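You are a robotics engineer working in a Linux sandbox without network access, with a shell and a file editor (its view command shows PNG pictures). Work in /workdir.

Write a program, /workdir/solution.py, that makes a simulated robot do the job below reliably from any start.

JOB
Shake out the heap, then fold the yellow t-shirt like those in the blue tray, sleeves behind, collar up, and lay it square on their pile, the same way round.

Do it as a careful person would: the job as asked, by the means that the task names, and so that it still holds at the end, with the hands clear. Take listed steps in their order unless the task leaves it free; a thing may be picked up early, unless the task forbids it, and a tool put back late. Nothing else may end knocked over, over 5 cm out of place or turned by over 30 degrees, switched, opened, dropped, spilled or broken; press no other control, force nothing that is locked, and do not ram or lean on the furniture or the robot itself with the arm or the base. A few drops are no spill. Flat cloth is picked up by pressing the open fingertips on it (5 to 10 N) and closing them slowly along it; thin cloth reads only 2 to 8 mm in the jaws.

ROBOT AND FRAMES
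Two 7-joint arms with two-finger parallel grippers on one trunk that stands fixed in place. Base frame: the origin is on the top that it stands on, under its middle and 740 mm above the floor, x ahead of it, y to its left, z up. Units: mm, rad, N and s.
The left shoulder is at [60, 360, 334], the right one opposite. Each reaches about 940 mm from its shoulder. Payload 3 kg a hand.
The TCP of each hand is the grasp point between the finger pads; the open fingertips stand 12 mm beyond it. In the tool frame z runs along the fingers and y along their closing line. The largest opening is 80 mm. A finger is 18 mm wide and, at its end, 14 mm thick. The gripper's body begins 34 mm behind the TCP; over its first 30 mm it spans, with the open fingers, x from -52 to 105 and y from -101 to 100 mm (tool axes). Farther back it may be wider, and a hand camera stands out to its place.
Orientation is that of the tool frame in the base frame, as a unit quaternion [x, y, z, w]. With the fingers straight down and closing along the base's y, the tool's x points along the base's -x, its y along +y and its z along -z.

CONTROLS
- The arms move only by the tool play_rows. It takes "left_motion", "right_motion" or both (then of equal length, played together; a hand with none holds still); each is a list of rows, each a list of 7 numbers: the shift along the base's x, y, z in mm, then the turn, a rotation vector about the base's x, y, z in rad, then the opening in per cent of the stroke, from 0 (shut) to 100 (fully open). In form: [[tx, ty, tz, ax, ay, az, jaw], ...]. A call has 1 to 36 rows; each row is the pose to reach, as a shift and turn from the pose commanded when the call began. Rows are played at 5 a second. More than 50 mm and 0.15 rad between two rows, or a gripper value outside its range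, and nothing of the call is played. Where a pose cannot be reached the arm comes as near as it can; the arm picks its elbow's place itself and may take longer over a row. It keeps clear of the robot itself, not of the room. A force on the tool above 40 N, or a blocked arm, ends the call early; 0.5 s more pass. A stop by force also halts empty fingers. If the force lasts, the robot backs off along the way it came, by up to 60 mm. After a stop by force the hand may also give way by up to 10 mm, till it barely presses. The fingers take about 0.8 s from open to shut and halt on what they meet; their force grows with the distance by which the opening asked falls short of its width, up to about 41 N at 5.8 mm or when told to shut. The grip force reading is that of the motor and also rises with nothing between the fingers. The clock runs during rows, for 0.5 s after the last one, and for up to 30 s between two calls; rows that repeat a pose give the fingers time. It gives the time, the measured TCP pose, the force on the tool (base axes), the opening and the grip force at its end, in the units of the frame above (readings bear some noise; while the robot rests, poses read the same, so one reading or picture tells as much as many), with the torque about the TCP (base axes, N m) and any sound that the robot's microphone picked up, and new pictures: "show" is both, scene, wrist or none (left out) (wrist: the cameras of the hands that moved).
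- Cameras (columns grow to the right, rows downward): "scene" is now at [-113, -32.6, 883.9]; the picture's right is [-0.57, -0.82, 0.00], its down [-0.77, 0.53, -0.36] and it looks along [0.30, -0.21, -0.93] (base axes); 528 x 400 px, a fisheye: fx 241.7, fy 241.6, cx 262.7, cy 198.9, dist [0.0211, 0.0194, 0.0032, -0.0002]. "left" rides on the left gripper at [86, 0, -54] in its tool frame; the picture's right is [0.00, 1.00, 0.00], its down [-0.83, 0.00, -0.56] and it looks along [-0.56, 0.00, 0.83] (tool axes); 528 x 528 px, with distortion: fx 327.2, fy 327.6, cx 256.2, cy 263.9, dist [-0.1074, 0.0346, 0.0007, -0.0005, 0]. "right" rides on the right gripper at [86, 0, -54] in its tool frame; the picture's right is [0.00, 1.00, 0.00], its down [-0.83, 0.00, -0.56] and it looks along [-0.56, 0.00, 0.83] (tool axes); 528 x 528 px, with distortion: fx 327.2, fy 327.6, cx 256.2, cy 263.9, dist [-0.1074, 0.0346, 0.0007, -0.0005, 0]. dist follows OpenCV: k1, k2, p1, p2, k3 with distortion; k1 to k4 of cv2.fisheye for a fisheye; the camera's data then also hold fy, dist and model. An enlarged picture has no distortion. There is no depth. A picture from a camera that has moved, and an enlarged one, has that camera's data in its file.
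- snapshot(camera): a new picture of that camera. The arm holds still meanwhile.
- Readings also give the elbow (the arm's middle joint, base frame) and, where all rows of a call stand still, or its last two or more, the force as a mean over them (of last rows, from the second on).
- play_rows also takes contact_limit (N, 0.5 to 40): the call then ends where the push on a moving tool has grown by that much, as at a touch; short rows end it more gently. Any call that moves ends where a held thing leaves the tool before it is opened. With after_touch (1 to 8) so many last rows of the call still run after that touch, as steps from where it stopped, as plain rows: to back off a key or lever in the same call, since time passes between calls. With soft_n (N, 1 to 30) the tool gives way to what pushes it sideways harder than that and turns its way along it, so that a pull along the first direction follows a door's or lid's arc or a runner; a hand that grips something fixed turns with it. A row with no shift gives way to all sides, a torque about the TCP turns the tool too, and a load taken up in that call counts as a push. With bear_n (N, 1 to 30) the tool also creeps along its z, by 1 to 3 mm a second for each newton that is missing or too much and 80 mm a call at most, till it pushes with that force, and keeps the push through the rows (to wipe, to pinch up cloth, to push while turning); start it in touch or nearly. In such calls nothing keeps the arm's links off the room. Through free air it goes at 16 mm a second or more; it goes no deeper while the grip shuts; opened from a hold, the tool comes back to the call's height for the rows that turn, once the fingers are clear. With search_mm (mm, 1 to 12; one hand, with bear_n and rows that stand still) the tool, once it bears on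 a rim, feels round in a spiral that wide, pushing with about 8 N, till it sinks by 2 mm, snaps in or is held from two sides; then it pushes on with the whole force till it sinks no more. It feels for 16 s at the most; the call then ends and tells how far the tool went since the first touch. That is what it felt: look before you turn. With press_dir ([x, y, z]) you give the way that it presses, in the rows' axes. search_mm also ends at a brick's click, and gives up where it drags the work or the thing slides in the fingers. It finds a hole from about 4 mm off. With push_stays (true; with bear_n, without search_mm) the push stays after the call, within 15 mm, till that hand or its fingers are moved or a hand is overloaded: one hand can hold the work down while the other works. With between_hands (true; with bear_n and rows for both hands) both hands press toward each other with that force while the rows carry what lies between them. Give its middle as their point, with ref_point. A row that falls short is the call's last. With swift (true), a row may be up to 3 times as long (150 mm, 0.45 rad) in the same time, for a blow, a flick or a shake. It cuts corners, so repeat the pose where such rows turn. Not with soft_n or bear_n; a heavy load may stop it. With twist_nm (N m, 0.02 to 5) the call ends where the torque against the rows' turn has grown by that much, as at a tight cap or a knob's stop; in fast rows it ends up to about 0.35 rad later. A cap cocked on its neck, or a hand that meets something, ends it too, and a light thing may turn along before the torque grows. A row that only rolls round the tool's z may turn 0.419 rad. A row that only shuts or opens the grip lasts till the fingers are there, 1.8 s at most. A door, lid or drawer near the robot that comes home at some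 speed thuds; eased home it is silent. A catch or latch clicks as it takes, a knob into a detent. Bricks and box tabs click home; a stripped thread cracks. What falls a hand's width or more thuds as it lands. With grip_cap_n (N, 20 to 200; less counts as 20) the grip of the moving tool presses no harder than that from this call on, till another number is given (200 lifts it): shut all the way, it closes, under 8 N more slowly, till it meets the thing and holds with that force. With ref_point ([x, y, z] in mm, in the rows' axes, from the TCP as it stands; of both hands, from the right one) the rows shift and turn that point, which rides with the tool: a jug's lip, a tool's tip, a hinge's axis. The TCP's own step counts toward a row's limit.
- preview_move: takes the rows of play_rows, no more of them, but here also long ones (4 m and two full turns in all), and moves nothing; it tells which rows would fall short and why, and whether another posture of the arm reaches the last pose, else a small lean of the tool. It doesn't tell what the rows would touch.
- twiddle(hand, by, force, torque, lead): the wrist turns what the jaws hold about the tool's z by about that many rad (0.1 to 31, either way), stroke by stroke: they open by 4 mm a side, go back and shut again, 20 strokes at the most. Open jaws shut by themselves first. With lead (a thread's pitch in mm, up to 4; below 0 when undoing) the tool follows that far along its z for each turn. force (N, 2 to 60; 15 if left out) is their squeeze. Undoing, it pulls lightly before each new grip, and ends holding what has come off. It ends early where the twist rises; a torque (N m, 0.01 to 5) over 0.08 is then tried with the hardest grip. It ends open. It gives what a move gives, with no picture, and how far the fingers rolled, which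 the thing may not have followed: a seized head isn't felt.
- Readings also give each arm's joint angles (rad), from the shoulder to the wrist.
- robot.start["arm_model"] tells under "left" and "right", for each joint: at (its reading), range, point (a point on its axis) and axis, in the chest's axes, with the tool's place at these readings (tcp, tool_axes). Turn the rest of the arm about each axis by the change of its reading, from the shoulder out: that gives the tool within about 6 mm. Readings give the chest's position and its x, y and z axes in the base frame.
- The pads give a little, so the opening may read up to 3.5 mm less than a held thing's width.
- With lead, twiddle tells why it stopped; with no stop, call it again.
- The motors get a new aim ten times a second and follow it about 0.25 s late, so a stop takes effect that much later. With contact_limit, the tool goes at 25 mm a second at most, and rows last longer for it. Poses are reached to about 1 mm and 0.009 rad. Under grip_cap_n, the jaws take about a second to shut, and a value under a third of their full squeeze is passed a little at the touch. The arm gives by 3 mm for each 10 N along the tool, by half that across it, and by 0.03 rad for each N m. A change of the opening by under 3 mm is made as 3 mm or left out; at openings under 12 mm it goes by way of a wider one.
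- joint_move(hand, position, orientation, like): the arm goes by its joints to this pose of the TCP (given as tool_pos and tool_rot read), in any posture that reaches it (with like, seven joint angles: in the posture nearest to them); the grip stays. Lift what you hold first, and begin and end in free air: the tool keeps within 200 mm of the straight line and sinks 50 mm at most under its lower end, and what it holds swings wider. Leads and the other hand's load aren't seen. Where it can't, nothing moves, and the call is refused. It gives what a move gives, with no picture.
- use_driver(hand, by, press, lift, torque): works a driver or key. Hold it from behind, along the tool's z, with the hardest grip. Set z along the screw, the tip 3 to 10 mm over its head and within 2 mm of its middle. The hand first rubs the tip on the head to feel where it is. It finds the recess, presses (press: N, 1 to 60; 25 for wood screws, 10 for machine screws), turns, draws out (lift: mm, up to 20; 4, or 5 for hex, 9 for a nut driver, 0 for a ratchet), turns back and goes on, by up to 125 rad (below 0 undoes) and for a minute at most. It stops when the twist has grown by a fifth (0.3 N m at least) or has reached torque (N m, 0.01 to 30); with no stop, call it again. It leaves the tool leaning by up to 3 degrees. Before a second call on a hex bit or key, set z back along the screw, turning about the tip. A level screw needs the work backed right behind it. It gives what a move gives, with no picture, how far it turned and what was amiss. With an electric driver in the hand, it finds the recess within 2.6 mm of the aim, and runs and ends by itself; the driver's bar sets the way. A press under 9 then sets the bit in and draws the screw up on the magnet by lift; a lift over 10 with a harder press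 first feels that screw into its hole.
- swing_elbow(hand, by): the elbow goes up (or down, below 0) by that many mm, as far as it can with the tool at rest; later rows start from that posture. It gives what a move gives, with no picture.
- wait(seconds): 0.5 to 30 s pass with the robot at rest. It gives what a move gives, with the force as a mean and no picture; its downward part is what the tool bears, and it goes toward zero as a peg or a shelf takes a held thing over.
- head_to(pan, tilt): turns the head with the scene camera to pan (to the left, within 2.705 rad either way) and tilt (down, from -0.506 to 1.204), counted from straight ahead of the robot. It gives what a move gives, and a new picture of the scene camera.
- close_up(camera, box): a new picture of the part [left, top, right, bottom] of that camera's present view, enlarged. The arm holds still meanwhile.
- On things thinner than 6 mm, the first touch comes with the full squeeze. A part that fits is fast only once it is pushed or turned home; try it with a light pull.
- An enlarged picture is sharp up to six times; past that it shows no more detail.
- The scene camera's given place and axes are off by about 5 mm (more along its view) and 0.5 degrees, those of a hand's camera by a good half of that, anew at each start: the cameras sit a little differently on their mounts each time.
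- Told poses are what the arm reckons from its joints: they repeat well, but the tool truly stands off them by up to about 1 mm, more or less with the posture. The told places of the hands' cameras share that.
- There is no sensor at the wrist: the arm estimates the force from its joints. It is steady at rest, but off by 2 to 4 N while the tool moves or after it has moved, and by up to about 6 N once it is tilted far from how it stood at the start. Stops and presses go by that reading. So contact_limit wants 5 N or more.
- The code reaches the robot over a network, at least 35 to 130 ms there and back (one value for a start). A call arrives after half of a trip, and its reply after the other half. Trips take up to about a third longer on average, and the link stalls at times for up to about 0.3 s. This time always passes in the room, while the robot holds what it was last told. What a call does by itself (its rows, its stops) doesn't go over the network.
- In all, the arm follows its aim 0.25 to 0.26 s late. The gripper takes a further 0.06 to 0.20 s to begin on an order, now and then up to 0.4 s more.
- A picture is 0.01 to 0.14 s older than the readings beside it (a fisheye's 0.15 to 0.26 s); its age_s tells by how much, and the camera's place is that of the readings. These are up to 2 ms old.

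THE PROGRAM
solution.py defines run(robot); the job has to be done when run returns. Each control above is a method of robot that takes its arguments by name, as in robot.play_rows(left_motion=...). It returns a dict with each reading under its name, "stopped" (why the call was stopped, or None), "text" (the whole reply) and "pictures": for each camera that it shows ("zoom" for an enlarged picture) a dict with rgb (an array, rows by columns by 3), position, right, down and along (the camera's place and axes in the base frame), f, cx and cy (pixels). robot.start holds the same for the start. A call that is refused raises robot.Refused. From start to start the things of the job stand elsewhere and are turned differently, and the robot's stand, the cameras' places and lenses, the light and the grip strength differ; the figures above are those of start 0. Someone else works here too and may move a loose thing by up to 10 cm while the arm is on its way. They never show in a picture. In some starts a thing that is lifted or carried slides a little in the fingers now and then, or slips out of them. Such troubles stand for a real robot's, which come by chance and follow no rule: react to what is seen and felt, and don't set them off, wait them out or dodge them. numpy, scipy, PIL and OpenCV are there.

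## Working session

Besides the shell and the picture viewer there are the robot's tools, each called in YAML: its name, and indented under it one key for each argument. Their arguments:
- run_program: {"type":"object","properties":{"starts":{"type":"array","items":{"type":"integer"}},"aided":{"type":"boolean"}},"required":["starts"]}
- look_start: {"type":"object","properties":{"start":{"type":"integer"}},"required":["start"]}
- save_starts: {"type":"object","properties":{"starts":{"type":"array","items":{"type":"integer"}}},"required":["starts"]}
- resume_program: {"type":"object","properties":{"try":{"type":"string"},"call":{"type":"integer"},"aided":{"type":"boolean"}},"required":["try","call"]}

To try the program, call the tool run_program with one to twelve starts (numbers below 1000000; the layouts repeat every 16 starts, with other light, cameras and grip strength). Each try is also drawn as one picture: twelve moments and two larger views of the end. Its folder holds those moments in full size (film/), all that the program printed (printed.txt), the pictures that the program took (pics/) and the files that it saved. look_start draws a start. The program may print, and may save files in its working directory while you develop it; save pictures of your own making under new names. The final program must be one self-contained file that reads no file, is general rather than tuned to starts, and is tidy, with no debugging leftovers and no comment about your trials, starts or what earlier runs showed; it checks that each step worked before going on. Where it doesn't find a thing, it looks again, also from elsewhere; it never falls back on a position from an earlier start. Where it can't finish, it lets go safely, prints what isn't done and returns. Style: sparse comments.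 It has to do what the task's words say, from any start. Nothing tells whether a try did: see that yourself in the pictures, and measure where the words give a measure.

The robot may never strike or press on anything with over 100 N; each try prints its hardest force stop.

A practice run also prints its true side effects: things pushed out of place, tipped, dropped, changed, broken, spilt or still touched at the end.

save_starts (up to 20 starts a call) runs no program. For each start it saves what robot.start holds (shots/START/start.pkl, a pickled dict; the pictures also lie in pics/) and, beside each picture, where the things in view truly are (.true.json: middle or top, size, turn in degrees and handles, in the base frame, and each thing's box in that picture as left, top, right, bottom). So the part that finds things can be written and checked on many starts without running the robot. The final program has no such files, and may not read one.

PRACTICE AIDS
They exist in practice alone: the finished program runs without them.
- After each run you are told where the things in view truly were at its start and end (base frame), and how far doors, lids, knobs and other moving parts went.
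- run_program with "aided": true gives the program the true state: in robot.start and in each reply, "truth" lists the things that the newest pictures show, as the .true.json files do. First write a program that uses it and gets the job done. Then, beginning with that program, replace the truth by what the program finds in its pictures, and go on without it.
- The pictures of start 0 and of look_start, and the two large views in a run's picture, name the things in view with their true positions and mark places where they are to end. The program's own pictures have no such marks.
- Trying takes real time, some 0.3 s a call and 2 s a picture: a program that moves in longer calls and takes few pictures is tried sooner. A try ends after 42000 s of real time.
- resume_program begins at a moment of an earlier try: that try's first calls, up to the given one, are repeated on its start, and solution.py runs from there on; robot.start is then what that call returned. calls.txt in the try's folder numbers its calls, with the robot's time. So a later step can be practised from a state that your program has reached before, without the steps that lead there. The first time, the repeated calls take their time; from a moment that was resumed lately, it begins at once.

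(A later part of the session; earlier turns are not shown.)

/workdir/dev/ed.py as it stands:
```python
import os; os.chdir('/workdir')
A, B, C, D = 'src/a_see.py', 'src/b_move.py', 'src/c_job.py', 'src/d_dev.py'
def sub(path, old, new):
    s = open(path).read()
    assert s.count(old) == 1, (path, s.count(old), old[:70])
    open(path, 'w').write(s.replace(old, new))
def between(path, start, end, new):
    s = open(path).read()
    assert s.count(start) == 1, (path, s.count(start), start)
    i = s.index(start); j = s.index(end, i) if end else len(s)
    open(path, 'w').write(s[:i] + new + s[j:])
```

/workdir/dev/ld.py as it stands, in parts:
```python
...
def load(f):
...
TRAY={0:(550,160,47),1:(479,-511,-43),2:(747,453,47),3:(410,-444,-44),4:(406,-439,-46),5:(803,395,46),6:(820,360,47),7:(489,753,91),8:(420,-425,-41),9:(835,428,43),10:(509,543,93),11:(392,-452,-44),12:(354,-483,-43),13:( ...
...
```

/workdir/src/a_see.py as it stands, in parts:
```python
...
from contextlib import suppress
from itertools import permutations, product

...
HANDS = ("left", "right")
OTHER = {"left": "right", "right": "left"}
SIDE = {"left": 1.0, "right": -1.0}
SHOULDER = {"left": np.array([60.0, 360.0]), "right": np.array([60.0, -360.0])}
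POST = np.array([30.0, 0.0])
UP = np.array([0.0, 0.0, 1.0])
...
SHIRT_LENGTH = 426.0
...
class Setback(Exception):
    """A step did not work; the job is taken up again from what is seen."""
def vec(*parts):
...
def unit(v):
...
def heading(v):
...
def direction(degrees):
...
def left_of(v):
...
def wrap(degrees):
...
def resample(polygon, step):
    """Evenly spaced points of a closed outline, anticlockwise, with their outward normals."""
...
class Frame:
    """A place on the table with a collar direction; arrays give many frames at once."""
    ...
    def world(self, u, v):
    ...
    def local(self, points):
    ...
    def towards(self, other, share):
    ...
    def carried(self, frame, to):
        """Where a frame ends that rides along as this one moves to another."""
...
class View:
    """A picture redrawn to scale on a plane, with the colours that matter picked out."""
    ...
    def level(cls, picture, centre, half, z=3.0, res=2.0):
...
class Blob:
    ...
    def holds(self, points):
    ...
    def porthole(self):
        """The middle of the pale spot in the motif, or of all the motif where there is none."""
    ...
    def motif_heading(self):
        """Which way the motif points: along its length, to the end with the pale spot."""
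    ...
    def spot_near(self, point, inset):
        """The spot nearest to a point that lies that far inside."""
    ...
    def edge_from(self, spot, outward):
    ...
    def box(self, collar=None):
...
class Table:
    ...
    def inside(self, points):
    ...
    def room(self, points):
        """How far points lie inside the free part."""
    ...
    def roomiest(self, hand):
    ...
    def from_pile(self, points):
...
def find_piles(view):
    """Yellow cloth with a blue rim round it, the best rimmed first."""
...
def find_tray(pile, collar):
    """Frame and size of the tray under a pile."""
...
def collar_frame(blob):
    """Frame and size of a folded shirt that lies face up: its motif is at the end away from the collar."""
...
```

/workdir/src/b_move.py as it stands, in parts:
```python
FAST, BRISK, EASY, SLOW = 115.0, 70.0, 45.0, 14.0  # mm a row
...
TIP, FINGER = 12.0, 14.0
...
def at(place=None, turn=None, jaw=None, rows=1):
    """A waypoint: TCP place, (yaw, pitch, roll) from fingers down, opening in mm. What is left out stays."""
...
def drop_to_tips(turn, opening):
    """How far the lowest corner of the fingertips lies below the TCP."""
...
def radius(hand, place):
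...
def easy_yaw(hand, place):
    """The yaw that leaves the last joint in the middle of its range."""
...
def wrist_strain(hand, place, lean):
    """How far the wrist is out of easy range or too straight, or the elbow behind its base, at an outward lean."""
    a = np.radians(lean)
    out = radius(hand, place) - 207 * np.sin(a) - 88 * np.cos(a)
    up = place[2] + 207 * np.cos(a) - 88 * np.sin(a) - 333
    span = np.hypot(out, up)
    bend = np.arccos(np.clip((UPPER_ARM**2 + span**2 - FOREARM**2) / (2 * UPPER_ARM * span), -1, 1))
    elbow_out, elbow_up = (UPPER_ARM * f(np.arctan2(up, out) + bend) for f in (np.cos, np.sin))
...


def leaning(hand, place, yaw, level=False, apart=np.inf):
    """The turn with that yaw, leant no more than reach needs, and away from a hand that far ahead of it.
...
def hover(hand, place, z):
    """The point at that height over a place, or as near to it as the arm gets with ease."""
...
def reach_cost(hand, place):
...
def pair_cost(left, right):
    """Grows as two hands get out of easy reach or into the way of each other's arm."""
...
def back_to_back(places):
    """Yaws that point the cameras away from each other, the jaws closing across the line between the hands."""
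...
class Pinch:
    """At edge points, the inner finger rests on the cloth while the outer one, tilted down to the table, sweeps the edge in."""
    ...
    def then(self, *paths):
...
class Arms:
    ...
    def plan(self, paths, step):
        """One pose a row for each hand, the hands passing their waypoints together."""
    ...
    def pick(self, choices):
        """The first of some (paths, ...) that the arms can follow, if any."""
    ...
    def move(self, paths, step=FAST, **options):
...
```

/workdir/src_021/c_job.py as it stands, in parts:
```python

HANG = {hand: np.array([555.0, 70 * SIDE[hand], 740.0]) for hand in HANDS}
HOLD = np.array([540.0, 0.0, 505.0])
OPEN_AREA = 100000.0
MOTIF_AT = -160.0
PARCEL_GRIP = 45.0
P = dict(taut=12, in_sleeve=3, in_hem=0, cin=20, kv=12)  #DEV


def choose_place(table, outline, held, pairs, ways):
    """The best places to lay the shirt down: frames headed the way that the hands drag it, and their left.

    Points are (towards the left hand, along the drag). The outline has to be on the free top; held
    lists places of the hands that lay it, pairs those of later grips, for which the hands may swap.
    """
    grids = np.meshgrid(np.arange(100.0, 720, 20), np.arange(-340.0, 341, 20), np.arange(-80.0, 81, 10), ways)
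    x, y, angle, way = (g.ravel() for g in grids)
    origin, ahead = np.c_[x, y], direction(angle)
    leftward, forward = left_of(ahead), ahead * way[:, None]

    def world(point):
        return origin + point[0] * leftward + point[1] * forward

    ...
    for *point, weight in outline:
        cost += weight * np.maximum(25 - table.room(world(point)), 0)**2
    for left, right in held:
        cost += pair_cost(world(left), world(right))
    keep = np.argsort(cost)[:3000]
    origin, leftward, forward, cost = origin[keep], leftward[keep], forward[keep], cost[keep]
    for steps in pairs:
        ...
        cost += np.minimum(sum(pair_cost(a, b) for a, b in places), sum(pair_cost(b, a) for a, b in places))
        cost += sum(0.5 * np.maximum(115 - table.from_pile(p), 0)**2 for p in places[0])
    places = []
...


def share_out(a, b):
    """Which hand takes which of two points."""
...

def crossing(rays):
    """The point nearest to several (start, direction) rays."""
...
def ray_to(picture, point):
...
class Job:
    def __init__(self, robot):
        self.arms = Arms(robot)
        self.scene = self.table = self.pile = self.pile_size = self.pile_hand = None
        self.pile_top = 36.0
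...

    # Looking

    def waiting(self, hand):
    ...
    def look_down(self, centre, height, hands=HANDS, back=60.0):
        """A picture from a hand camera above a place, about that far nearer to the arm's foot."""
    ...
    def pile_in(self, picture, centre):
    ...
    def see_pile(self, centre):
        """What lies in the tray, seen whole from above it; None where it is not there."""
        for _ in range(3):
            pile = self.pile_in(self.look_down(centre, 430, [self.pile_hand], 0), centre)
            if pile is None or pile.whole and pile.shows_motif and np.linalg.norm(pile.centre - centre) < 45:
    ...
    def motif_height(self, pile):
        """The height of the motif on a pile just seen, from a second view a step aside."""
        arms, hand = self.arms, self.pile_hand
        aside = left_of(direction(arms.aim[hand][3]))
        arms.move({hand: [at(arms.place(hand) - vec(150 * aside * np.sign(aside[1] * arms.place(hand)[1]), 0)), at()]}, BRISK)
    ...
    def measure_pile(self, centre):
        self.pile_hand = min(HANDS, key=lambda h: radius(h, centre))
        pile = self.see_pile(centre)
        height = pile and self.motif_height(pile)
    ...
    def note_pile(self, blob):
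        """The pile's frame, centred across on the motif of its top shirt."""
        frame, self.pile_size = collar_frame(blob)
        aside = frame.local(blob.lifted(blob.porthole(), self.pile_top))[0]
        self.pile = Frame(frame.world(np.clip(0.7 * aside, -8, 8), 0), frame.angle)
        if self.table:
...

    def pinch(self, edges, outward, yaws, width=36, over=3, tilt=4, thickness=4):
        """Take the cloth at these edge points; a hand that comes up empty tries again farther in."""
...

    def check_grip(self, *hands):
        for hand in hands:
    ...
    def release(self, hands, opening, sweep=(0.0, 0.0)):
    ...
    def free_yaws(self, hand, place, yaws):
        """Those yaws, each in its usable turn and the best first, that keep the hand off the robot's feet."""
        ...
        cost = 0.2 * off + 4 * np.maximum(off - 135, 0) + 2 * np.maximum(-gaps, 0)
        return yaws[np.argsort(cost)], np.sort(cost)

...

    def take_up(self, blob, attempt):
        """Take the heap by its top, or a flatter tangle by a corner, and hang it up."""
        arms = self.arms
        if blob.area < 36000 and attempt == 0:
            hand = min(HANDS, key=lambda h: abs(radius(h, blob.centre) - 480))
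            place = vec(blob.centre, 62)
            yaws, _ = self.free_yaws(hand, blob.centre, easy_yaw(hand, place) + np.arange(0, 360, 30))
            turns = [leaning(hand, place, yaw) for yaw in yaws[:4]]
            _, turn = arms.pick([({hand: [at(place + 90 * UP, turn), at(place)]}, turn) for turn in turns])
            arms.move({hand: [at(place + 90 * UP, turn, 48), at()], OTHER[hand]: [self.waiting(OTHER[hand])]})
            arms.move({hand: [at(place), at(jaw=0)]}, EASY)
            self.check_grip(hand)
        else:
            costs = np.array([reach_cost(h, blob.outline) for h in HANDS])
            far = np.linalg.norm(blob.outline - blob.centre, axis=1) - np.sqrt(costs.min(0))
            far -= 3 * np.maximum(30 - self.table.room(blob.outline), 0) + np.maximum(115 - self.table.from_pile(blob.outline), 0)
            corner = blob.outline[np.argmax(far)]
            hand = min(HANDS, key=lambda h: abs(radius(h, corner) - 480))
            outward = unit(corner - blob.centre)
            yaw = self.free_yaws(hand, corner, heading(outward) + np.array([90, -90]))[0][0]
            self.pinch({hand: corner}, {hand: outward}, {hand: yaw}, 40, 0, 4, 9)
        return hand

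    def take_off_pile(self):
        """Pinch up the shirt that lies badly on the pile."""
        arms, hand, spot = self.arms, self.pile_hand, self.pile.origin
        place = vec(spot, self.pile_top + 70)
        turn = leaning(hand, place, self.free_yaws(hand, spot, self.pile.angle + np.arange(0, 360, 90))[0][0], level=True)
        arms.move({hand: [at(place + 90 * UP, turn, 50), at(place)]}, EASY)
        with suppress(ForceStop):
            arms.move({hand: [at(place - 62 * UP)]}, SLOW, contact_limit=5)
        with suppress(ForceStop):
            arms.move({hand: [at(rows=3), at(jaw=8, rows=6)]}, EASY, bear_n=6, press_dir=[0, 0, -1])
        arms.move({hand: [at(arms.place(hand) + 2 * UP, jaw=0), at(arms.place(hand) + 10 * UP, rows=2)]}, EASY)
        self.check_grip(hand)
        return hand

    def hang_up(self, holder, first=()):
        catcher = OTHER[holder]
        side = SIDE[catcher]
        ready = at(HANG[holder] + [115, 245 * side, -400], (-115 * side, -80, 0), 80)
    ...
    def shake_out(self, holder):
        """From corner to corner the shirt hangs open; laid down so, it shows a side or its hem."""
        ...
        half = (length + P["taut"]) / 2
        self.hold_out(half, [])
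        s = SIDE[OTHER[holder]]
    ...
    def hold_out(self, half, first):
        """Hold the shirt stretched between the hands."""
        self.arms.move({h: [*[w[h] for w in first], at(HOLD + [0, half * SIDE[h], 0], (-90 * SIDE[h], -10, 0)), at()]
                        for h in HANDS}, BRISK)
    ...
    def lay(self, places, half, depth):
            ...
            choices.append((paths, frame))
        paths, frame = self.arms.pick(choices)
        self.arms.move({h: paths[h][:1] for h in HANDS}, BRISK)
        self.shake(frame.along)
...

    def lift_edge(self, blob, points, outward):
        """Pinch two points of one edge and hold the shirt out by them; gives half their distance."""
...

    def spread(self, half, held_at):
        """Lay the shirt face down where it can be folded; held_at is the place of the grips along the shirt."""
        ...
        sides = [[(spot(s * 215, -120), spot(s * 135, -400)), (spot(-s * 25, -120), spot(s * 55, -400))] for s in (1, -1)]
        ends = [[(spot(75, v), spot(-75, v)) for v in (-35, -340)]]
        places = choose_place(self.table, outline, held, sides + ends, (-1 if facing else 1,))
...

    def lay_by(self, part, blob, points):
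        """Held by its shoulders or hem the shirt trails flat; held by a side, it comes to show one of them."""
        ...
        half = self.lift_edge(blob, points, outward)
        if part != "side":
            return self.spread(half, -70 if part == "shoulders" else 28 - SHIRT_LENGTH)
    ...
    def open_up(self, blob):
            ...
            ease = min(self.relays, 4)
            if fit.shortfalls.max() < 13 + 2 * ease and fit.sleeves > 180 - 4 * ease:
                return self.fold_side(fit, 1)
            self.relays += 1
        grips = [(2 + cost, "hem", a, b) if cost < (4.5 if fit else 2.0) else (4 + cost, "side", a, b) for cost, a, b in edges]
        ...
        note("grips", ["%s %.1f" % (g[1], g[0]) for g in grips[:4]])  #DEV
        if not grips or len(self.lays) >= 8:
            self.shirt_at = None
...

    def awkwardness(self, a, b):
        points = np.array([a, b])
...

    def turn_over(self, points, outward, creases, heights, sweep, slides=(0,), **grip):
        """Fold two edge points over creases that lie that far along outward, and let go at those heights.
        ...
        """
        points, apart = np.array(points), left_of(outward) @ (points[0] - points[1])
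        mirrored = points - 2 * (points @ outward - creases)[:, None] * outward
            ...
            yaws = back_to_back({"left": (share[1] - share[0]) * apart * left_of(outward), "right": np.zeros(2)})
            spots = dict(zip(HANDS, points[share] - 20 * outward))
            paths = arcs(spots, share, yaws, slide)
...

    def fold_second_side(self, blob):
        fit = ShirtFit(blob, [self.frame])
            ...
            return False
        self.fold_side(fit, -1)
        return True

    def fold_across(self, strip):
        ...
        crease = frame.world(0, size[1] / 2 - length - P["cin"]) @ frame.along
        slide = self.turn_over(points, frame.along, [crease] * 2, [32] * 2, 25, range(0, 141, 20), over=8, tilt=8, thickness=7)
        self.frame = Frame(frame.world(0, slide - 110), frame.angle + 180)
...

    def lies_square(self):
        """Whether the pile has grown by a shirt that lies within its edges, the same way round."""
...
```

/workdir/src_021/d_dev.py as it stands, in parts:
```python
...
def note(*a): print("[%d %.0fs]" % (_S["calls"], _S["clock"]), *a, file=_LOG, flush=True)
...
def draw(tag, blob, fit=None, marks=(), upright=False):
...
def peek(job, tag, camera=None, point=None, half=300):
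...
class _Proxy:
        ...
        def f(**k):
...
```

View /workdir/view/m.png

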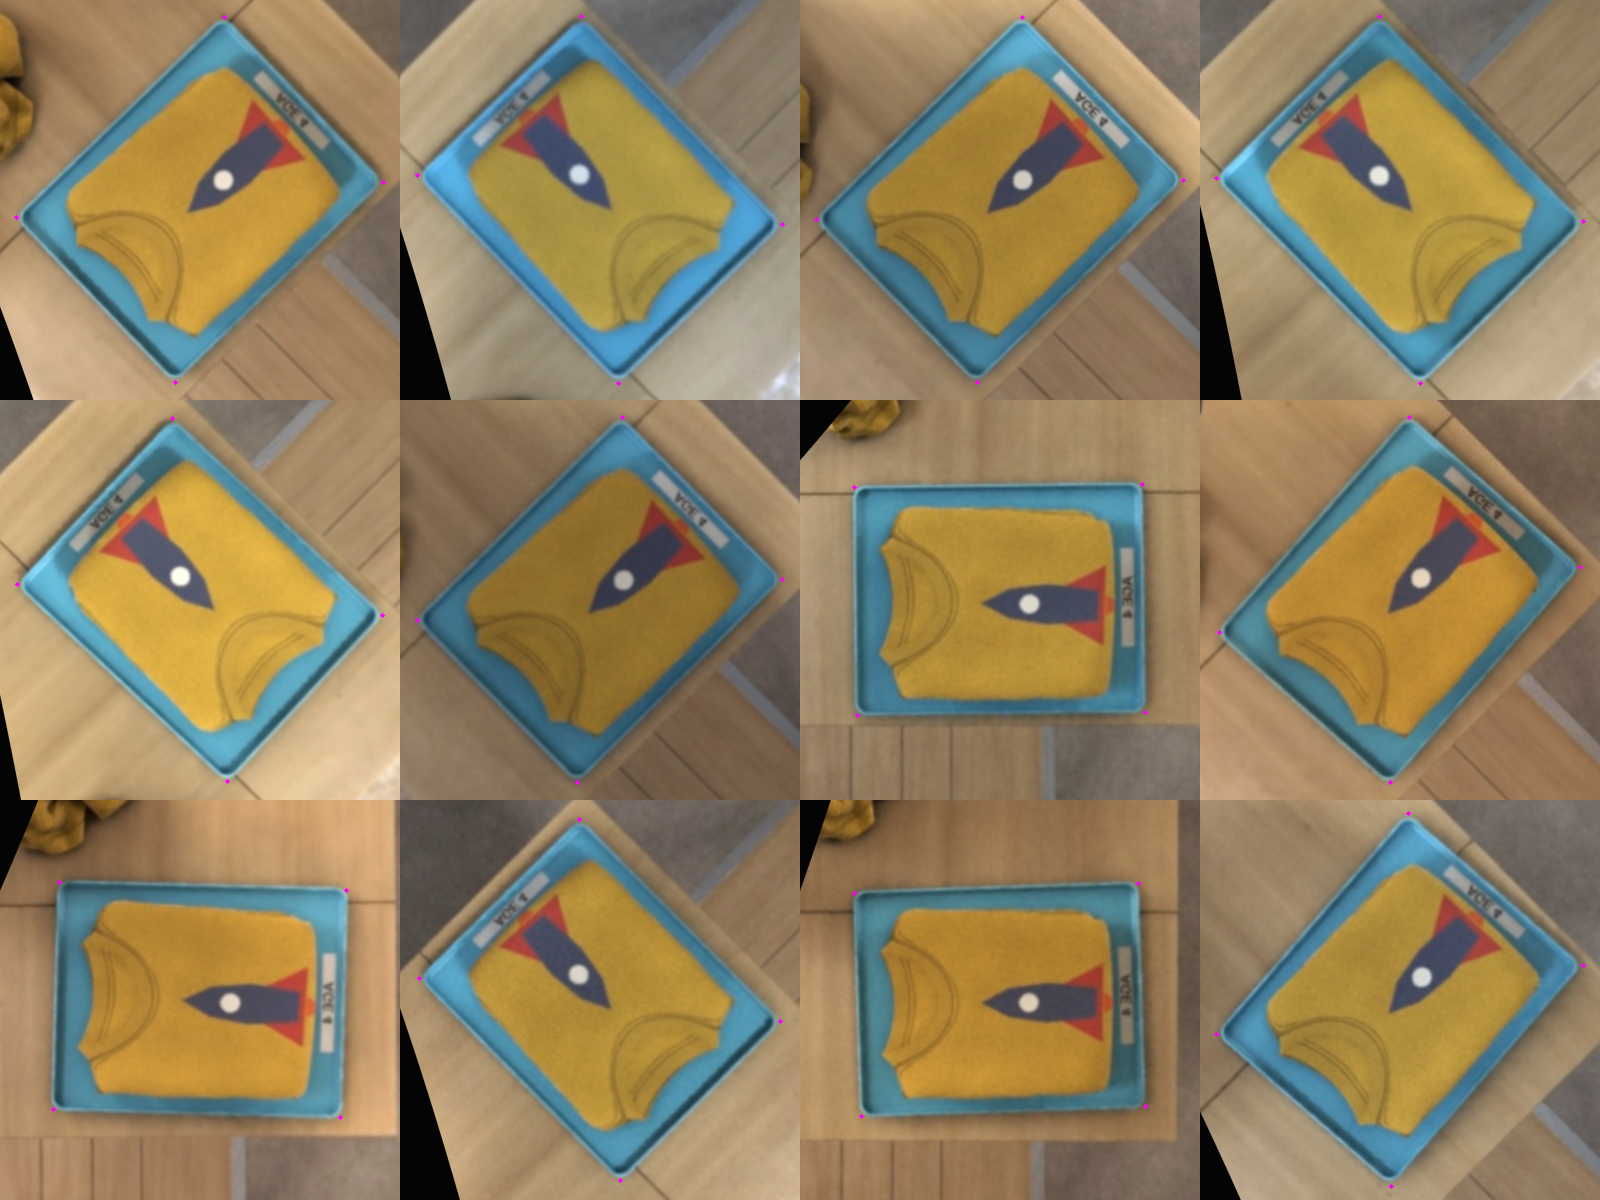

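```bash
cd /workdir
PYTHONPATH=dev python3 - <<'E'
from ed import *
sub(B,'''    up = place[2] + 207''','''    up = place[..., 2] + 207''')

between(C,'HANG = {hand','def choose_place','''HANG = {hand: np.array([555.0, 70 * SIDE[hand], 740.0]) for hand in HANDS}
HOLD = np.array([540.0, 0.0, 505.0])
OPEN_AREA = 100000.0
MOTIF_AT = -160.0
CORNER = 22.0  # a folded shirt is gripped this far in from its sides
TAKING, LAYING = (-150.0, 0.0), (-65.0, 125.0)  # where along it the hands then work
EXTRA_MOVE = 1500.0
P = dict(taut=12, in_sleeve=3, in_hem=0, cin=20, kv=5, width=48, low=40, sweep=0)  #DEV


def lattice(first, turns):
    """That frame, followed by frames all over the top that are turned from it by these angles."""
    x, y, turn = (g.ravel() for g in np.meshgrid(np.arange(200.0, 720, 25), np.arange(-400.0, 401, 25), turns))
    return Frame(np.vstack([first.origin, np.c_[x, y]]), first.angle + np.r_[0, turn])


def lack(value, least):
    return np.maximum(least - value, 0)**2


''')

sub(C,'''        cost += weight * np.maximum(25 - table.room(world(point)), 0)**2
    for left, right in held:
        cost += pair_cost(world(left), world(right))
''','''        cost += weight * lack(table.room(world(point)), 25) + 6 * min(weight, 1) * lack(table.inside(world(point)), -15)
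    for left, right in held:
        cost += pair_cost(world(left), world(right))
    cost += sum(10 * lack(table.inside(world(point)), 10) for point in held[0])
''')
sub(C,'''sum(0.5 * np.maximum(115 - table.from_pile(p), 0)**2 for p in places[0])''','''sum(0.5 * lack(table.from_pile(p), 115) for p in places[0])''')

sub(C,'''def share_out(a, b):''','''def corner_cost(frame, side, stations):
    """The cost of holding a folded shirt by its corners, the left hand at that side of it."""
    return sum(pair_cost(frame.world(70 * side, v), frame.world(-70 * side, v)) for v in stations)


def rim_grips(tray, size, goal):
    """(cost, hand, frames on the way) for sliding the tray by its rim, at the corners where the pile leaves room."""
    options = []
    for hand, side, (inward, ahead) in product(HANDS, (1, -1), ((24, 1.5), (1.5, 24))):
        grip = Frame(tray.world(side * (size[0] / 2 - inward), ahead - size[1] / 2), tray.angle + (180 if ahead > inward else -90 * side))
        way = [tray.carried(grip, tray.towards(goal, share)) for share in np.linspace(0, 1, 9)]
        spots, wrists = (np.array([f.world(0, lean) for f in way]) for lean in (0, 103))
        twist = np.array([f.angle for f in way]) - easy_yaw(hand, wrists)
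        turns = 360 * np.round((twist.max(0) + twist.min(0)) / 720)
        cost = reach_cost(hand, wrists) + lack(radius(hand, spots), 300) + 3 * lack(-np.abs(twist - turns), -135)
        options.append((cost.max(0), hand, [Frame(f.origin, f.angle - turns) for f in way]))
    return options


def plan_stacking(table, tray, size, parcel):
    """Where the folded shirt has to wait and the tray has to stand for both hands to reach them; None for what may stay."""
    def cheapest(frames, cost, count):
        keep = np.r_[0, 1 + np.argsort(cost[1:])[:count]]
        return frames[keep], cost[keep]

    def border(frames):
        return np.array([frames.world(u, v) for u, v in resample(np.array([(-95, -115), (95, -115), (95, 115), (-95, 115.0)]), 52)[0]])

    plans = []
    for side in (1, -1):
        docks, parks = lattice(tray, np.arange(-150, 151, 15)), lattice(parcel, np.arange(-180, 180, 15))
        moved = 3 * lack(table.inside(docks.origin), 90) + np.linalg.norm(docks.origin - tray.origin, axis=1) + 4 * np.abs(docks.angle - tray.angle)
        docks, dock_cost = cheapest(docks, corner_cost(docks, side, LAYING) + np.r_[0, moved[1:] + EXTRA_MOVE], 1500)
        moved = np.min([cost for cost, _, _ in rim_grips(tray, size, docks)], 0)
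        for pose in (tray.towards(docks, share) for share in np.linspace(0.125, 1, 8)):
            moved += 5 * lack(np.maximum(table.inside(pose.origin), -tray.gap(pose.origin, size)), 20)
            moved += sum(5 * lack(pose.gap(foot, size), 125) for foot in SHOULDER.values()) + 5 * lack(pose.gap(POST, size), 90)
        docks, dock_cost = cheapest(docks, dock_cost + np.r_[0, moved[1:]], 120)

        moved = np.min([corner_cost(parcel, s, TAKING) + corner_cost(parks, s, LAYING) for s in (1, -1)], 0)
        moved += 2 * lack(table.room(border(parks)).min(0), 15) + lack(table.inside(parks.world(0, -150)), 15) + 2 * np.abs(parks.angle - parcel.angle)
        parks, park_cost = cheapest(parks, corner_cost(parks, side, TAKING) + np.r_[0, moved[1:] + 2 * EXTRA_MOVE], 700)

        docked = docks[:, None, None]
        gap = np.min([tray.towards(docked, share).gap(border(parks), size).min(1) for share in (0.4, 0.7, 0.85, 1)], 0)
        hands = np.array([parks.world(u, v) for u in (-70, 70) for v in (-150, -90)])
        cost = dock_cost[:, None] + park_cost + lack(docked.gap(hands, size).min(1), 100)
        cost[1:] += 8 * lack(gap[1:], 35)
        dock, park = np.unravel_index(np.argmin(cost), cost.shape)
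        plans.append((cost[dock, park], parks[park] if park else None, docks[dock] if dock else None))
    note("plans", [(int(c), *[f and (*f.origin.astype(int).tolist(), int(wrap(f.angle))) for f in fs]) for c, *fs in plans])  #DEV
    return min(plans, key=lambda plan: plan[0])[1:]


def share_out(a, b):''')

between(C,'''        self.scene = self.table = self.pile''','''    # Looking''','''        self.scene = self.table = self.pile = self.pile_size = self.tray = self.tray_size = self.home = self.eye = None
        self.pile_top = 36.0
        self.shirt_at = self.frame = self.porthole = None
        self.stage, self.lays, self.relays, self.misses, self.shifts, self.stackings = "loose", [], 0, 0, 0, 0

''')
sub(C,'''        for _ in range(3):
            pile = self.pile_in(self.look_down(centre, 430, [self.pile_hand], 0), centre)''','''        self.eye = min(HANDS, key=lambda h: radius(h, centre))
        for _ in range(3):
            pile = self.pile_in(self.look_down(centre, 430, [self.eye], 0), centre)''')
sub(C,'''        arms, hand = self.arms, self.pile_hand
        aside''','''        arms, hand = self.arms, self.eye
        aside''')
sub(C,'''        self.pile_hand = min(HANDS, key=lambda h: radius(h, centre))
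''','')
sub(C,'''        frame, self.pile_size = collar_frame(blob)
''','''        frame, self.pile_size = collar_frame(blob)
        self.tray, self.tray_size = find_tray(blob, frame.angle)
''')

between(C,'''    def pinch(self, edges, outward''','''    def check_grip''','''    def pinch(self, pinch):
        """Take the cloth and tell where; a hand that comes up empty tries again farther in."""
        arms, grips, empty = self.arms, {}, list(pinch.grips)
        idle = {h: [self.waiting(h)] for h in HANDS if h not in empty}
        for attempt in range(3):
            pinch = pinch.again(attempt)
            arms.move({**idle, **{h: pinch.approach[h] for h in empty}})
            with suppress(ForceStop):
                arms.move({h: pinch.sweep[h] for h in empty}, EASY, bear_n=6, press_dir=[0, 0, -1])
            for _ in range(3):
                with suppress(ForceStop):
                    arms.move({h: [at(arms.place(h) + 2 * UP, jaw=0), at(arms.place(h) + 7 * UP, rows=2)] for h in empty}, EASY)
                    break
            grips.update({h: pinch.grips[h] for h in empty})
            empty = [h for h in grips if not arms.holds(h)]
            note("gaps", [arms.gap(h) for h in grips])  #DEV
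            if not empty:
                return grips
            note("MISSED", empty)  #DEV
            arms.move({h: [at(arms.place(h) + 25 * UP)] for h in empty}, EASY)
        raise Setback("the cloth could not be pinched")

''')
sub(C,'pinch = pinch.again(attempt)\n            arms.move({**idle, **{h: pinch.approach[h] for h in empty}})','trial = pinch.again(attempt)\n            arms.move({**idle, **{h: trial.approach[h] for h in empty}})')
sub(C,'{h: pinch.sweep[h] for h in empty}','{h: trial.sweep[h] for h in empty}')
sub(C,'{h: pinch.grips[h] for h in empty}','{h: trial.grips[h] for h in empty}')

between(C,'''    def take_up(self, blob, attempt)''','''    def hang_up''','''    def take_up(self, blob, attempt):
        """Take the heap by its top, or a flatter tangle by a corner; gives the hand that holds it."""
        arms = self.arms
        if blob.area < 36000 and attempt == 0:
            hand, turn = self.top_grip(vec(blob.centre, 62), 48)
            arms.move({hand: [at(vec(blob.centre, 62)), at(jaw=0)]}, EASY)
            self.check_grip(hand)
            return hand
        merit = np.linalg.norm(blob.outline - blob.centre, axis=1) - np.sqrt([reach_cost(h, blob.outline) for h in HANDS])
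        merit -= 3 * np.maximum(30 - self.table.room(blob.outline), 0) + np.maximum(115 - self.table.from_pile(blob.outline), 0)
        choices = []
        for _ in range(6):
            arm, k = np.unravel_index(np.argmax(merit), merit.shape)
            hand, corner = HANDS[arm], blob.outline[k]
            merit[arm, np.linalg.norm(blob.outline - corner, axis=1) < 70] = -np.inf
            outward = unit(corner - blob.centre)
            yaw = self.free_yaws(hand, corner, heading(outward) + np.array([90, -90]))[0]
            pinch = Pinch(self.table, {hand: corner}, outward, {hand: yaw}, 40, 0, 4, 9)
            choices.append(({**pinch.then(), OTHER[hand]: [self.waiting(OTHER[hand])]}, pinch))
        choice = arms.pick(choices[attempt % 3 // 2:])
        if choice is None:
            return self.press_up(vec(blob.spot_near(self.table.roomiest("left"), 30), 45), 45)
        return next(iter(self.pinch(choice[1])))

    def top_grip(self, place, opening):
        """Bring the handier hand, opened, over a place."""
        hand = min(HANDS, key=lambda h: reach_cost(h, place[:2]) + abs(radius(h, place) - 480))
        turns = [leaning(hand, place, yaw, place[2] < 50) for yaw in self.free_yaws(hand, place[:2], np.arange(0, 360, 30))[:4]]
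        choices = [({hand: [at(place + 90 * UP, turn), at(place)]}, turn) for turn in turns]
        _, turn = self.arms.pick(choices) or choices[0]
        self.arms.move({hand: [at(place + 90 * UP, turn, opening), at()], OTHER[hand]: [self.waiting(OTHER[hand])]})
        return hand

    def press_up(self, place, depth):
        """Feel down from a place for cloth that has no edge to take it by, and pinch it up."""
        arms, hand = self.arms, self.top_grip(place, 50)
        arms.move({hand: [at(place)]}, EASY)
        with suppress(ForceStop):
            arms.move({hand: [at(place - depth * UP)]}, SLOW, contact_limit=5)
        with suppress(ForceStop):
            arms.move({hand: [at(rows=3), at(jaw=8, rows=6)]}, EASY, bear_n=6, press_dir=[0, 0, -1])
        arms.move({hand: [at(arms.place(hand) + 2 * UP, jaw=0), at(arms.place(hand) + 10 * UP, rows=2)]}, EASY)
        self.check_grip(hand)
        return hand

''')
sub(C,'hand, turn = self.top_grip(vec(blob.centre, 62), 48)','hand = self.top_grip(vec(blob.centre, 62), 48)')
sub(C,'''        return yaws[np.argsort(cost)], np.sort(cost)''','''        return yaws[np.argsort(cost)]''')
sub(C,'''        paths, frame = self.arms.pick(choices)
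''','''        paths, frame = self.arms.pick(choices) or choices[0]
''')
between(C,'''    def lift_edge''','''    def spread''','''    def edge_grip(self, blob, part, points):
        """The way to pinch two points of one edge and lift them, as (paths, pinch, lift)."""
        outward = -left_of(unit(points[1] - points[0]))
        if part != "shoulders":
            points = [blob.edge_from(blob.spot_near(corner, 16), outward) for corner in points]
        edges = share_out(*points)
        yaws = back_to_back(edges)
        outward = direction(yaws["left"] + 90) * np.sign(direction(yaws["left"] + 90) @ outward)
        pinch = Pinch(self.table, edges, outward, yaws, thickness=4 if blob.area > OPEN_AREA else 8)
        above = {h: vec(grip - 60 * outward, 230) for h, grip in pinch.grips.items()}
        lift = {h: [at(place, leaning(h, place, yaws[h]))] for h, place in above.items()}
        return pinch.then(lift), pinch, lift

''')
sub(C,'''        self.hold_out(half, [])''','''        self.hold_out(half, dict.fromkeys(HANDS, ()))''')
sub(C,'''{h: [*[w[h] for w in first], at(HOLD''','''{h: [*first[h], at(HOLD''')
between(C,'''    def lay_by''','''        if part != "side":''','''    def lay_by(self, part, pinch, lift):
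        """Held by its shoulders or hem the shirt trails flat; held by a side, it comes to show one of them."""
        self.shirt_at = None
        grips = self.pinch(pinch)
        half = np.linalg.norm(grips["left"] - grips["right"]) / 2 + 3
        self.hold_out(half, lift)
''')
sub(C,'''for v in (-35, -340)]]''','''for v in (15, -340)]]''')
sub(C,'''            if fit.shortfalls.max() < 13 + 2 * ease and fit.sleeves > 180 - 4 * ease:
                return self.fold_side(fit, 1)
''','''            flat = fit.shortfalls.max() < 13 + 2 * ease and fit.sleeves > 180 - 4 * ease
            if flat and self.side_fold(fit, -1) and self.fold_side(fit, 1):
                return
''')
between(C,'''        if not grips or len(self.lays) >= 8:''','''    def awkwardness''','''        choice = len(self.lays) < 8 and self.arms.pick([(*self.edge_grip(blob, part, ends), part) for _, part, *ends in grips[:4]])
        if not choice:
            self.shirt_at = None
            return self.shake_out(self.take_up(blob, self.misses + len(self.lays)))
        _, pinch, lift, part = choice
        draw("edge", blob, None, pinch.grips.values())  #DEV
        self.lay_by(part, pinch, lift)
        self.lays.append(part)
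        note("laid", part)  #DEV

''')

between(C,'''    def turn_over''','''        points, apart = np.array''','''    def plan_fold(self, points, outward, creases, heights, slides=(0,), **grip):
        """A way to fold two edge points over creases that lie that far along outward, ending at those heights.

        Where the hands would end too near the robot, the cloth is first drawn outward by one of the slides.
        """
''')
between(C,'''            spots = dict(zip(HANDS, points[share] - 20''','''    def fold_second_side''','''            pinch = Pinch(self.table, dict(zip(HANDS, points[share])), outward, yaws, **grip)
            arc = partial(arcs, share=share, yaws=yaws, slide=slide)
            choices.append((pinch.then(arc(pinch.grips)), pinch, arc, slide))
        note("effort", int(min(map(effort, product(([0, 1], [1, 0]), slides)))))  #DEV
        return self.arms.pick(choices)

    def turn_over(self, fold, outward):
        _, pinch, arc, _ = fold
        self.arms.move(arc(self.pinch(pinch)), EASY)
        self.check_grip(*HANDS)
        self.release(HANDS, 40, -25 * outward)

    def side_fold(self, fit, side):
        frame, blob = fit.frame, fit.blob
        outward = side * frame.across
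        points = [blob.edge_from(blob.spot_near(frame.world(side * u, v), 17), outward) for u, v in ((420, -85), (260, -520))]
        draw("side", blob, fit, points) if side < 0 else 0  #DEV
        crease = frame.origin @ outward + self.pile_size[0] / 2
        return self.plan_fold(points, outward, [crease - P["in_sleeve"], crease - P["in_hem"]], [23 if side > 0 else 28, 22])

    def fold_side(self, fit, side):
        """Fold one side with its sleeve over the back, if the hands reach."""
        fold = self.side_fold(fit, side)
        if fold:
            self.frame, self.shirt_at = fit.frame, fit.frame.world(0, -SHIRT_LENGTH / 2)
            self.turn_over(fold, side * fit.frame.across)
            self.stage = "half" if side > 0 else "strip"
        return bool(fold)

''')
sub(A,'from itertools import','from functools import partial\nfrom itertools import')
sub(C,'''        self.fold_side(fit, -1)
        return True
''','''        return self.fold_side(fit, -1)
''')
between(C,'''        slide = self.turn_over(points, frame.along''','''    def lies_square''','''        fold = self.plan_fold(points, frame.along, [crease] * 2, [32] * 2, range(0, 141, 20), over=8, tilt=8, thickness=7)
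        if not fold:
            return self.draw_strip(strip, frame)
        self.turn_over(fold, frame.along)
        self.frame = Frame(frame.world(0, fold[-1] - 110), frame.angle + 180)
        self.shirt_at, self.stage, self.shifts = self.frame.origin, "parcel", 0
        return True

    def draw_strip(self, strip, frame):
        """Draw the strip along by its hem, so that its collar end comes within reach."""
        edges = share_out(*(strip.edge_from(frame.world(u, 0), -frame.along) for u in (-70, 70)))
        pinch = Pinch(self.table, edges, -frame.along, back_to_back(edges), over=8, tilt=8, thickness=7)
        choices = []
        for distance in (110, 80, 50):
            ends = {h: vec(grip - distance * frame.along, 26) for h, grip in pinch.grips.items()}
            pull = {h: [at(vec(pinch.grips[h], 30)), at(end, leaning(h, end, back_to_back(edges)[h], True, pinch.apart))] for h, end in ends.items()}
            if min(self.table.room(end[:2]) for end in ends.values()) > 25:
                choices.append((pinch.then(pull), pull))
        choice = self.arms.pick(choices)
        if choice:
            self.pinch(pinch)
            self.arms.move(choice[1], 30.0)
            self.release(HANDS, 40, -25 * frame.along)
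        return bool(choice)

    # Stacking

    def stack(self, blob):
        """Lay the folded shirt on the pile, or first make one of the moves that bring both within reach of both hands."""
        if not blob.shows_motif:
            return False
        parcel, size = blob.box(blob.motif_heading())
        self.porthole = parcel.local(blob.porthole())
        note("parcel", size.round(), round(blob.area / size.prod(), 2), self.porthole.round(), "at", parcel.origin.round(), round(wrap(parcel.angle)), len(blob.motif) * 4); draw("parcel", blob)  #DEV
        if np.any(np.abs(size - self.pile_size + [0, 8]) > [24, 32]) or blob.area < 0.8 * size.prod() or abs(self.porthole[0]) > 20:
            return False
        park, dock = plan_stacking(self.table, self.tray, self.tray_size, parcel) if self.shifts < 5 else (None, None)
        self.shifts += 1
        if park:
            self.carry(blob, parcel, size, park, 0)
            self.shirt_at = park.origin
        elif dock:
            self.home = self.home or self.tray
            self.slide_tray(dock)
        else:
            self.carry(blob, parcel, size, Frame(self.pile.world(0, -P["kv"]), self.pile.angle), self.pile_top + 5)
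            self.shirt_at, self.stage = None, "stacked"
            self.stackings += 1
        return True

    def carry(self, blob, parcel, size, goal, level):
        """Lift the folded shirt by the corners of its fold and lay it down, collar end first, at that height."""
        arms, depth = self.arms, size[1] - P["width"] + 3
        high = self.pile_top + depth + 50

        def way(grips, yaws, turn):
            end = Frame(goal.origin, parcel.angle + turn)
            marks = [(parcel, 0.12 * depth, 0.4 * depth), (parcel, 0.5 * depth, depth + 20)]
            for share in np.linspace(0, 1, 2 + int(abs(turn) / 20)):
                marks.append((Frame(parcel.towards(end, share).origin, parcel.angle + share * turn), (0.5 + 0.5 * share) * depth + 15 * share, high))
            marks += [(end, depth - 15, level + depth + 5), (end, 0.45 * depth, level + 0.62 * depth + TIP), (end, 0, level + P["low"])]
            paths = {hand: [] for hand in HANDS}
            for hand, (frame, behind, z) in product(HANDS, marks):
                place = vec(frame.world(*parcel.local(grips[hand]) + [0, behind]), z)
                paths[hand].append(at(place, leaning(hand, place, yaws[hand] + frame.angle - parcel.angle, z < level + 100, size[0] - 2 * CORNER)))
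            return paths

        choices = []
        for side in sorted((1, -1), key=lambda s: corner_cost(parcel, s, TAKING) + corner_cost(goal, s, LAYING)):
            edges = {h: blob.edge_from(parcel.world(side * SIDE[h] * (size[0] / 2 - CORNER), 0), -parcel.along) for h in HANDS}
            before, after = (wrap(f.angle + 90 + 90 * side) for f in (parcel, goal))
            yaws = {h: before - 90 * SIDE[h] for h in HANDS}
            pinch = Pinch(self.table, edges, -parcel.along, yaws, P["width"], 3, 18, 12)
            if max(abs(before), abs(after)) < 115:
                choices.append((pinch.then(way(pinch.grips, yaws, after - before)), pinch, yaws, after - before))
        choice = arms.pick(choices)
        if choice is None:
            raise Setback("the folded shirt cannot be carried there")
        paths = way(self.pinch(choice[1]), *choice[2:])
        for part, step in ((slice(2), 35.0), (slice(2, -3), EASY), (slice(-3, None), 30.0)):
            arms.move({h: paths[h][part] for h in HANDS}, step)
            self.check_grip(*HANDS)
            peek(self, "carry", point=(arms.place("left") + arms.place("right")) * [.5, .5, 0.3], half=200) if step > 35 or step < 35 else 0  #DEV
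        opened = {h: paths[h][-1][:3] - vec((P["width"] / 2 - 2) * goal.along, 0) for h in HANDS}
        swept = {h: p - vec(P["sweep"] * goal.along, 0) for h, p in opened.items()}
        arms.move({h: [at(opened[h], jaw=P["width"] + 10, rows=5), at(swept[h], rows=2), at(hover(h, swept[h], level + 130))] for h in HANDS}, EASY)

    def slide_tray(self, goal):
        """Take the tray by its rim and slide it to another place."""
        arms, choices = self.arms, []
        for cost, hand, way in sorted(rim_grips(self.tray, self.tray_size, goal), key=lambda option: option[0])[:5]:
            z = drop_to_tips((0, 30, 0), 0) + 5
            path = [at(vec(f.origin, z), (f.angle, 30, 0)) for f in way]
            down = [at(path[0][:3] + 130 * UP, path[0][3:6], 20), at(path[0][:3] + 20 * UP)]
            choices.append(({hand: down + path, OTHER[hand]: [self.waiting(OTHER[hand])]}, hand, cost))
        choice = arms.pick(choices)
        if choice is None:
            raise Setback("the tray's rim is out of reach")
        paths, hand, cost = choice
        note("slide tray", hand, int(cost), paths[hand][2][:4].round(), paths[hand][-1][:4].round(), _S["pile"])  #DEV
        arms.move({h: path[:2] for h, path in paths.items()})
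        arms.move({hand: paths[hand][2:3]}, SLOW, contact_limit=12)
        arms.move({hand: [at(jaw=0), at()]}, EASY)
        note("rim", arms.gap(hand))  #DEV
        if not arms.holds(hand):
            raise Setback("the tray's rim was missed")
        self.place_pile(self.tray.carried(self.pile, goal))
        arms.move({hand: paths[hand][3:]}, 25.0)
        note("rim", arms.gap(hand)); peek(self, "tray", point=vec(goal.origin, 20), half=250)  #DEV
        arms.move({hand: [at(jaw=16), at(), at(paths[hand][-1][:3] + 40 * UP, rows=2), at(paths[hand][-1][:3] + 130 * UP)]}, EASY)

    def return_tray(self):
        """Slide the tray back to where it stood."""
        for _ in range(4):
            self.follow_tray()
            note("home off", self.home.local(self.tray.origin).round(), round(wrap(self.tray.angle - self.home.angle), 1), _S["pile"])  #DEV
            if np.linalg.norm(self.tray.origin - self.home.origin) < 15 and abs(wrap(self.tray.angle - self.home.angle)) < 6:
                self.home = None
                return
            self.slide_tray(self.home)
        raise Setback("the tray is not back in its place")

''')
E
grep -n "pile_hand\|take_off_pile\|PARCEL_GRIP\|follow_pile\|note_pile" src/*.py
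```

```text
src/c_job.py:208:        self.note_pile(self.pile_in(pile.view.picture, pile.centre) or pile)
src/c_job.py:211:    def note_pile(self, blob):
src/c_job.py:221:    def follow_pile(self):
src/c_job.py:226:            self.note_pile(blob)
src/c_job.py:247:                self.follow_pile()
src/c_job.py:781:            self.shake_out(self.take_off_pile())
src/c_job.py:813:            self.follow_pile()
src/e_var.py:7:        job.scene, job.pile, job.pile_size, job.pile_top, job.pile_hand = d["scene"], Frame(*d["pile"]), d["size"], d["top"], d["hand"]
src/e_var.py:12:        try: pickle.dump(dict(scene=job.scene, pile=(job.pile.origin, job.pile.angle), size=job.pile_size, top=job.pile_top, hand=job.pile_hand, edges=job.table.edges), open(f, "wb"))
src/e_var_base.py:7:        job.scene, job.pile, job.pile_size, job.pile_top, job.pile_hand = d["scene"], Frame(*d["pile"]), d["size"], d["top"], d["hand"]
src/e_var_base.py:12:        try: pickle.dump(dict(scene=job.scene, pile=(job.pile.origin, job.pile.angle), size=job.pile_size, top=job.pile_top, hand=job.pile_hand, edges=job.table.edges), open(f, "wb"))
```

```bash
cd /workdir; cat > dev/t7.py <<'E'
from ld import *
for d in sorted(glob.glob('/workdir/runs/021_*')):
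    st=int(re.search(r'start(\d+)',d)[1]); L=st%16; T=TRAY[L]
    fs=sorted(glob.glob(d+'/k*_pile.pkl')); out=[]
    for a,b in zip(fs,fs[1:]):
        if int(os.path.basename(b)[1:4])-int(os.path.basename(a)[1:4])>2: continue
        bs=[S.find_piles(S.View.level(load(f),np.array(T[:2],float),(320,320),24,1.5)) for f in (a,b)]
        if not all(bs) or not all(x[0].shows_motif for x in bs): out.append('none'); continue
        r=[]
        for fn in (lambda p:p.porthole(), lambda p:p.motif.mean(0), lambda p:p.view.points(p.mask&p.view.navy).mean(0)):
            rays=[S.ray_to(p[0].view.picture,S.vec(fn(p[0]),24)) for p in bs]; x=S.crossing(rays)
            r.append('%.0f/%.1f'%(x[2],np.linalg.norm(np.cross(x-rays[0][0],rays[0][1]))))
        out.append(' '.join(r)+' A%d'%(len(bs[0][0].motif)*2.25))
    print(st,out)
E
cd dev; python3 t7.py
```

```text
48 ['430/0.0 429/0.0 429/0.0 A3080']
49 ['431/0.0 431/0.0 431/0.0 A3107', '84/0.3 71/0.6 68/0.3 A2065']
50 ['430/0.0 430/0.0 430/0.0 A3305']
51 ['431/0.0 431/0.0 430/0.0 A3145', '76/0.4 95/1.5 95/1.7 A2288']
52 ['431/0.0 430/0.0 430/0.0 A2945', '67/0.6 77/0.7 68/0.7 A1291']
53 ['430/0.0 430/0.0 430/0.0 A3269']
55 ['430/0.0 430/0.0 430/0.0 A3096', '49/3.3 49/3.3 66/1.4 A1014']
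57 ['430/0.0 430/0.0 430/0.0 A2499', '83/0.2 46/2.8 69/1.1 A1545']
58 ['431/0.0 431/0.0 431/0.0 A2756', '79/0.5 76/5.5 65/6.1 A1874']
60 ['430/0.0 430/0.0 430/0.0 A2983', '61/0.1 49/0.1 44/0.0 A3537']
61 ['430/0.0 430/0.0 430/0.0 A1631', 'none']
63 ['431/0.0 431/0.0 431/0.0 A3336']
```

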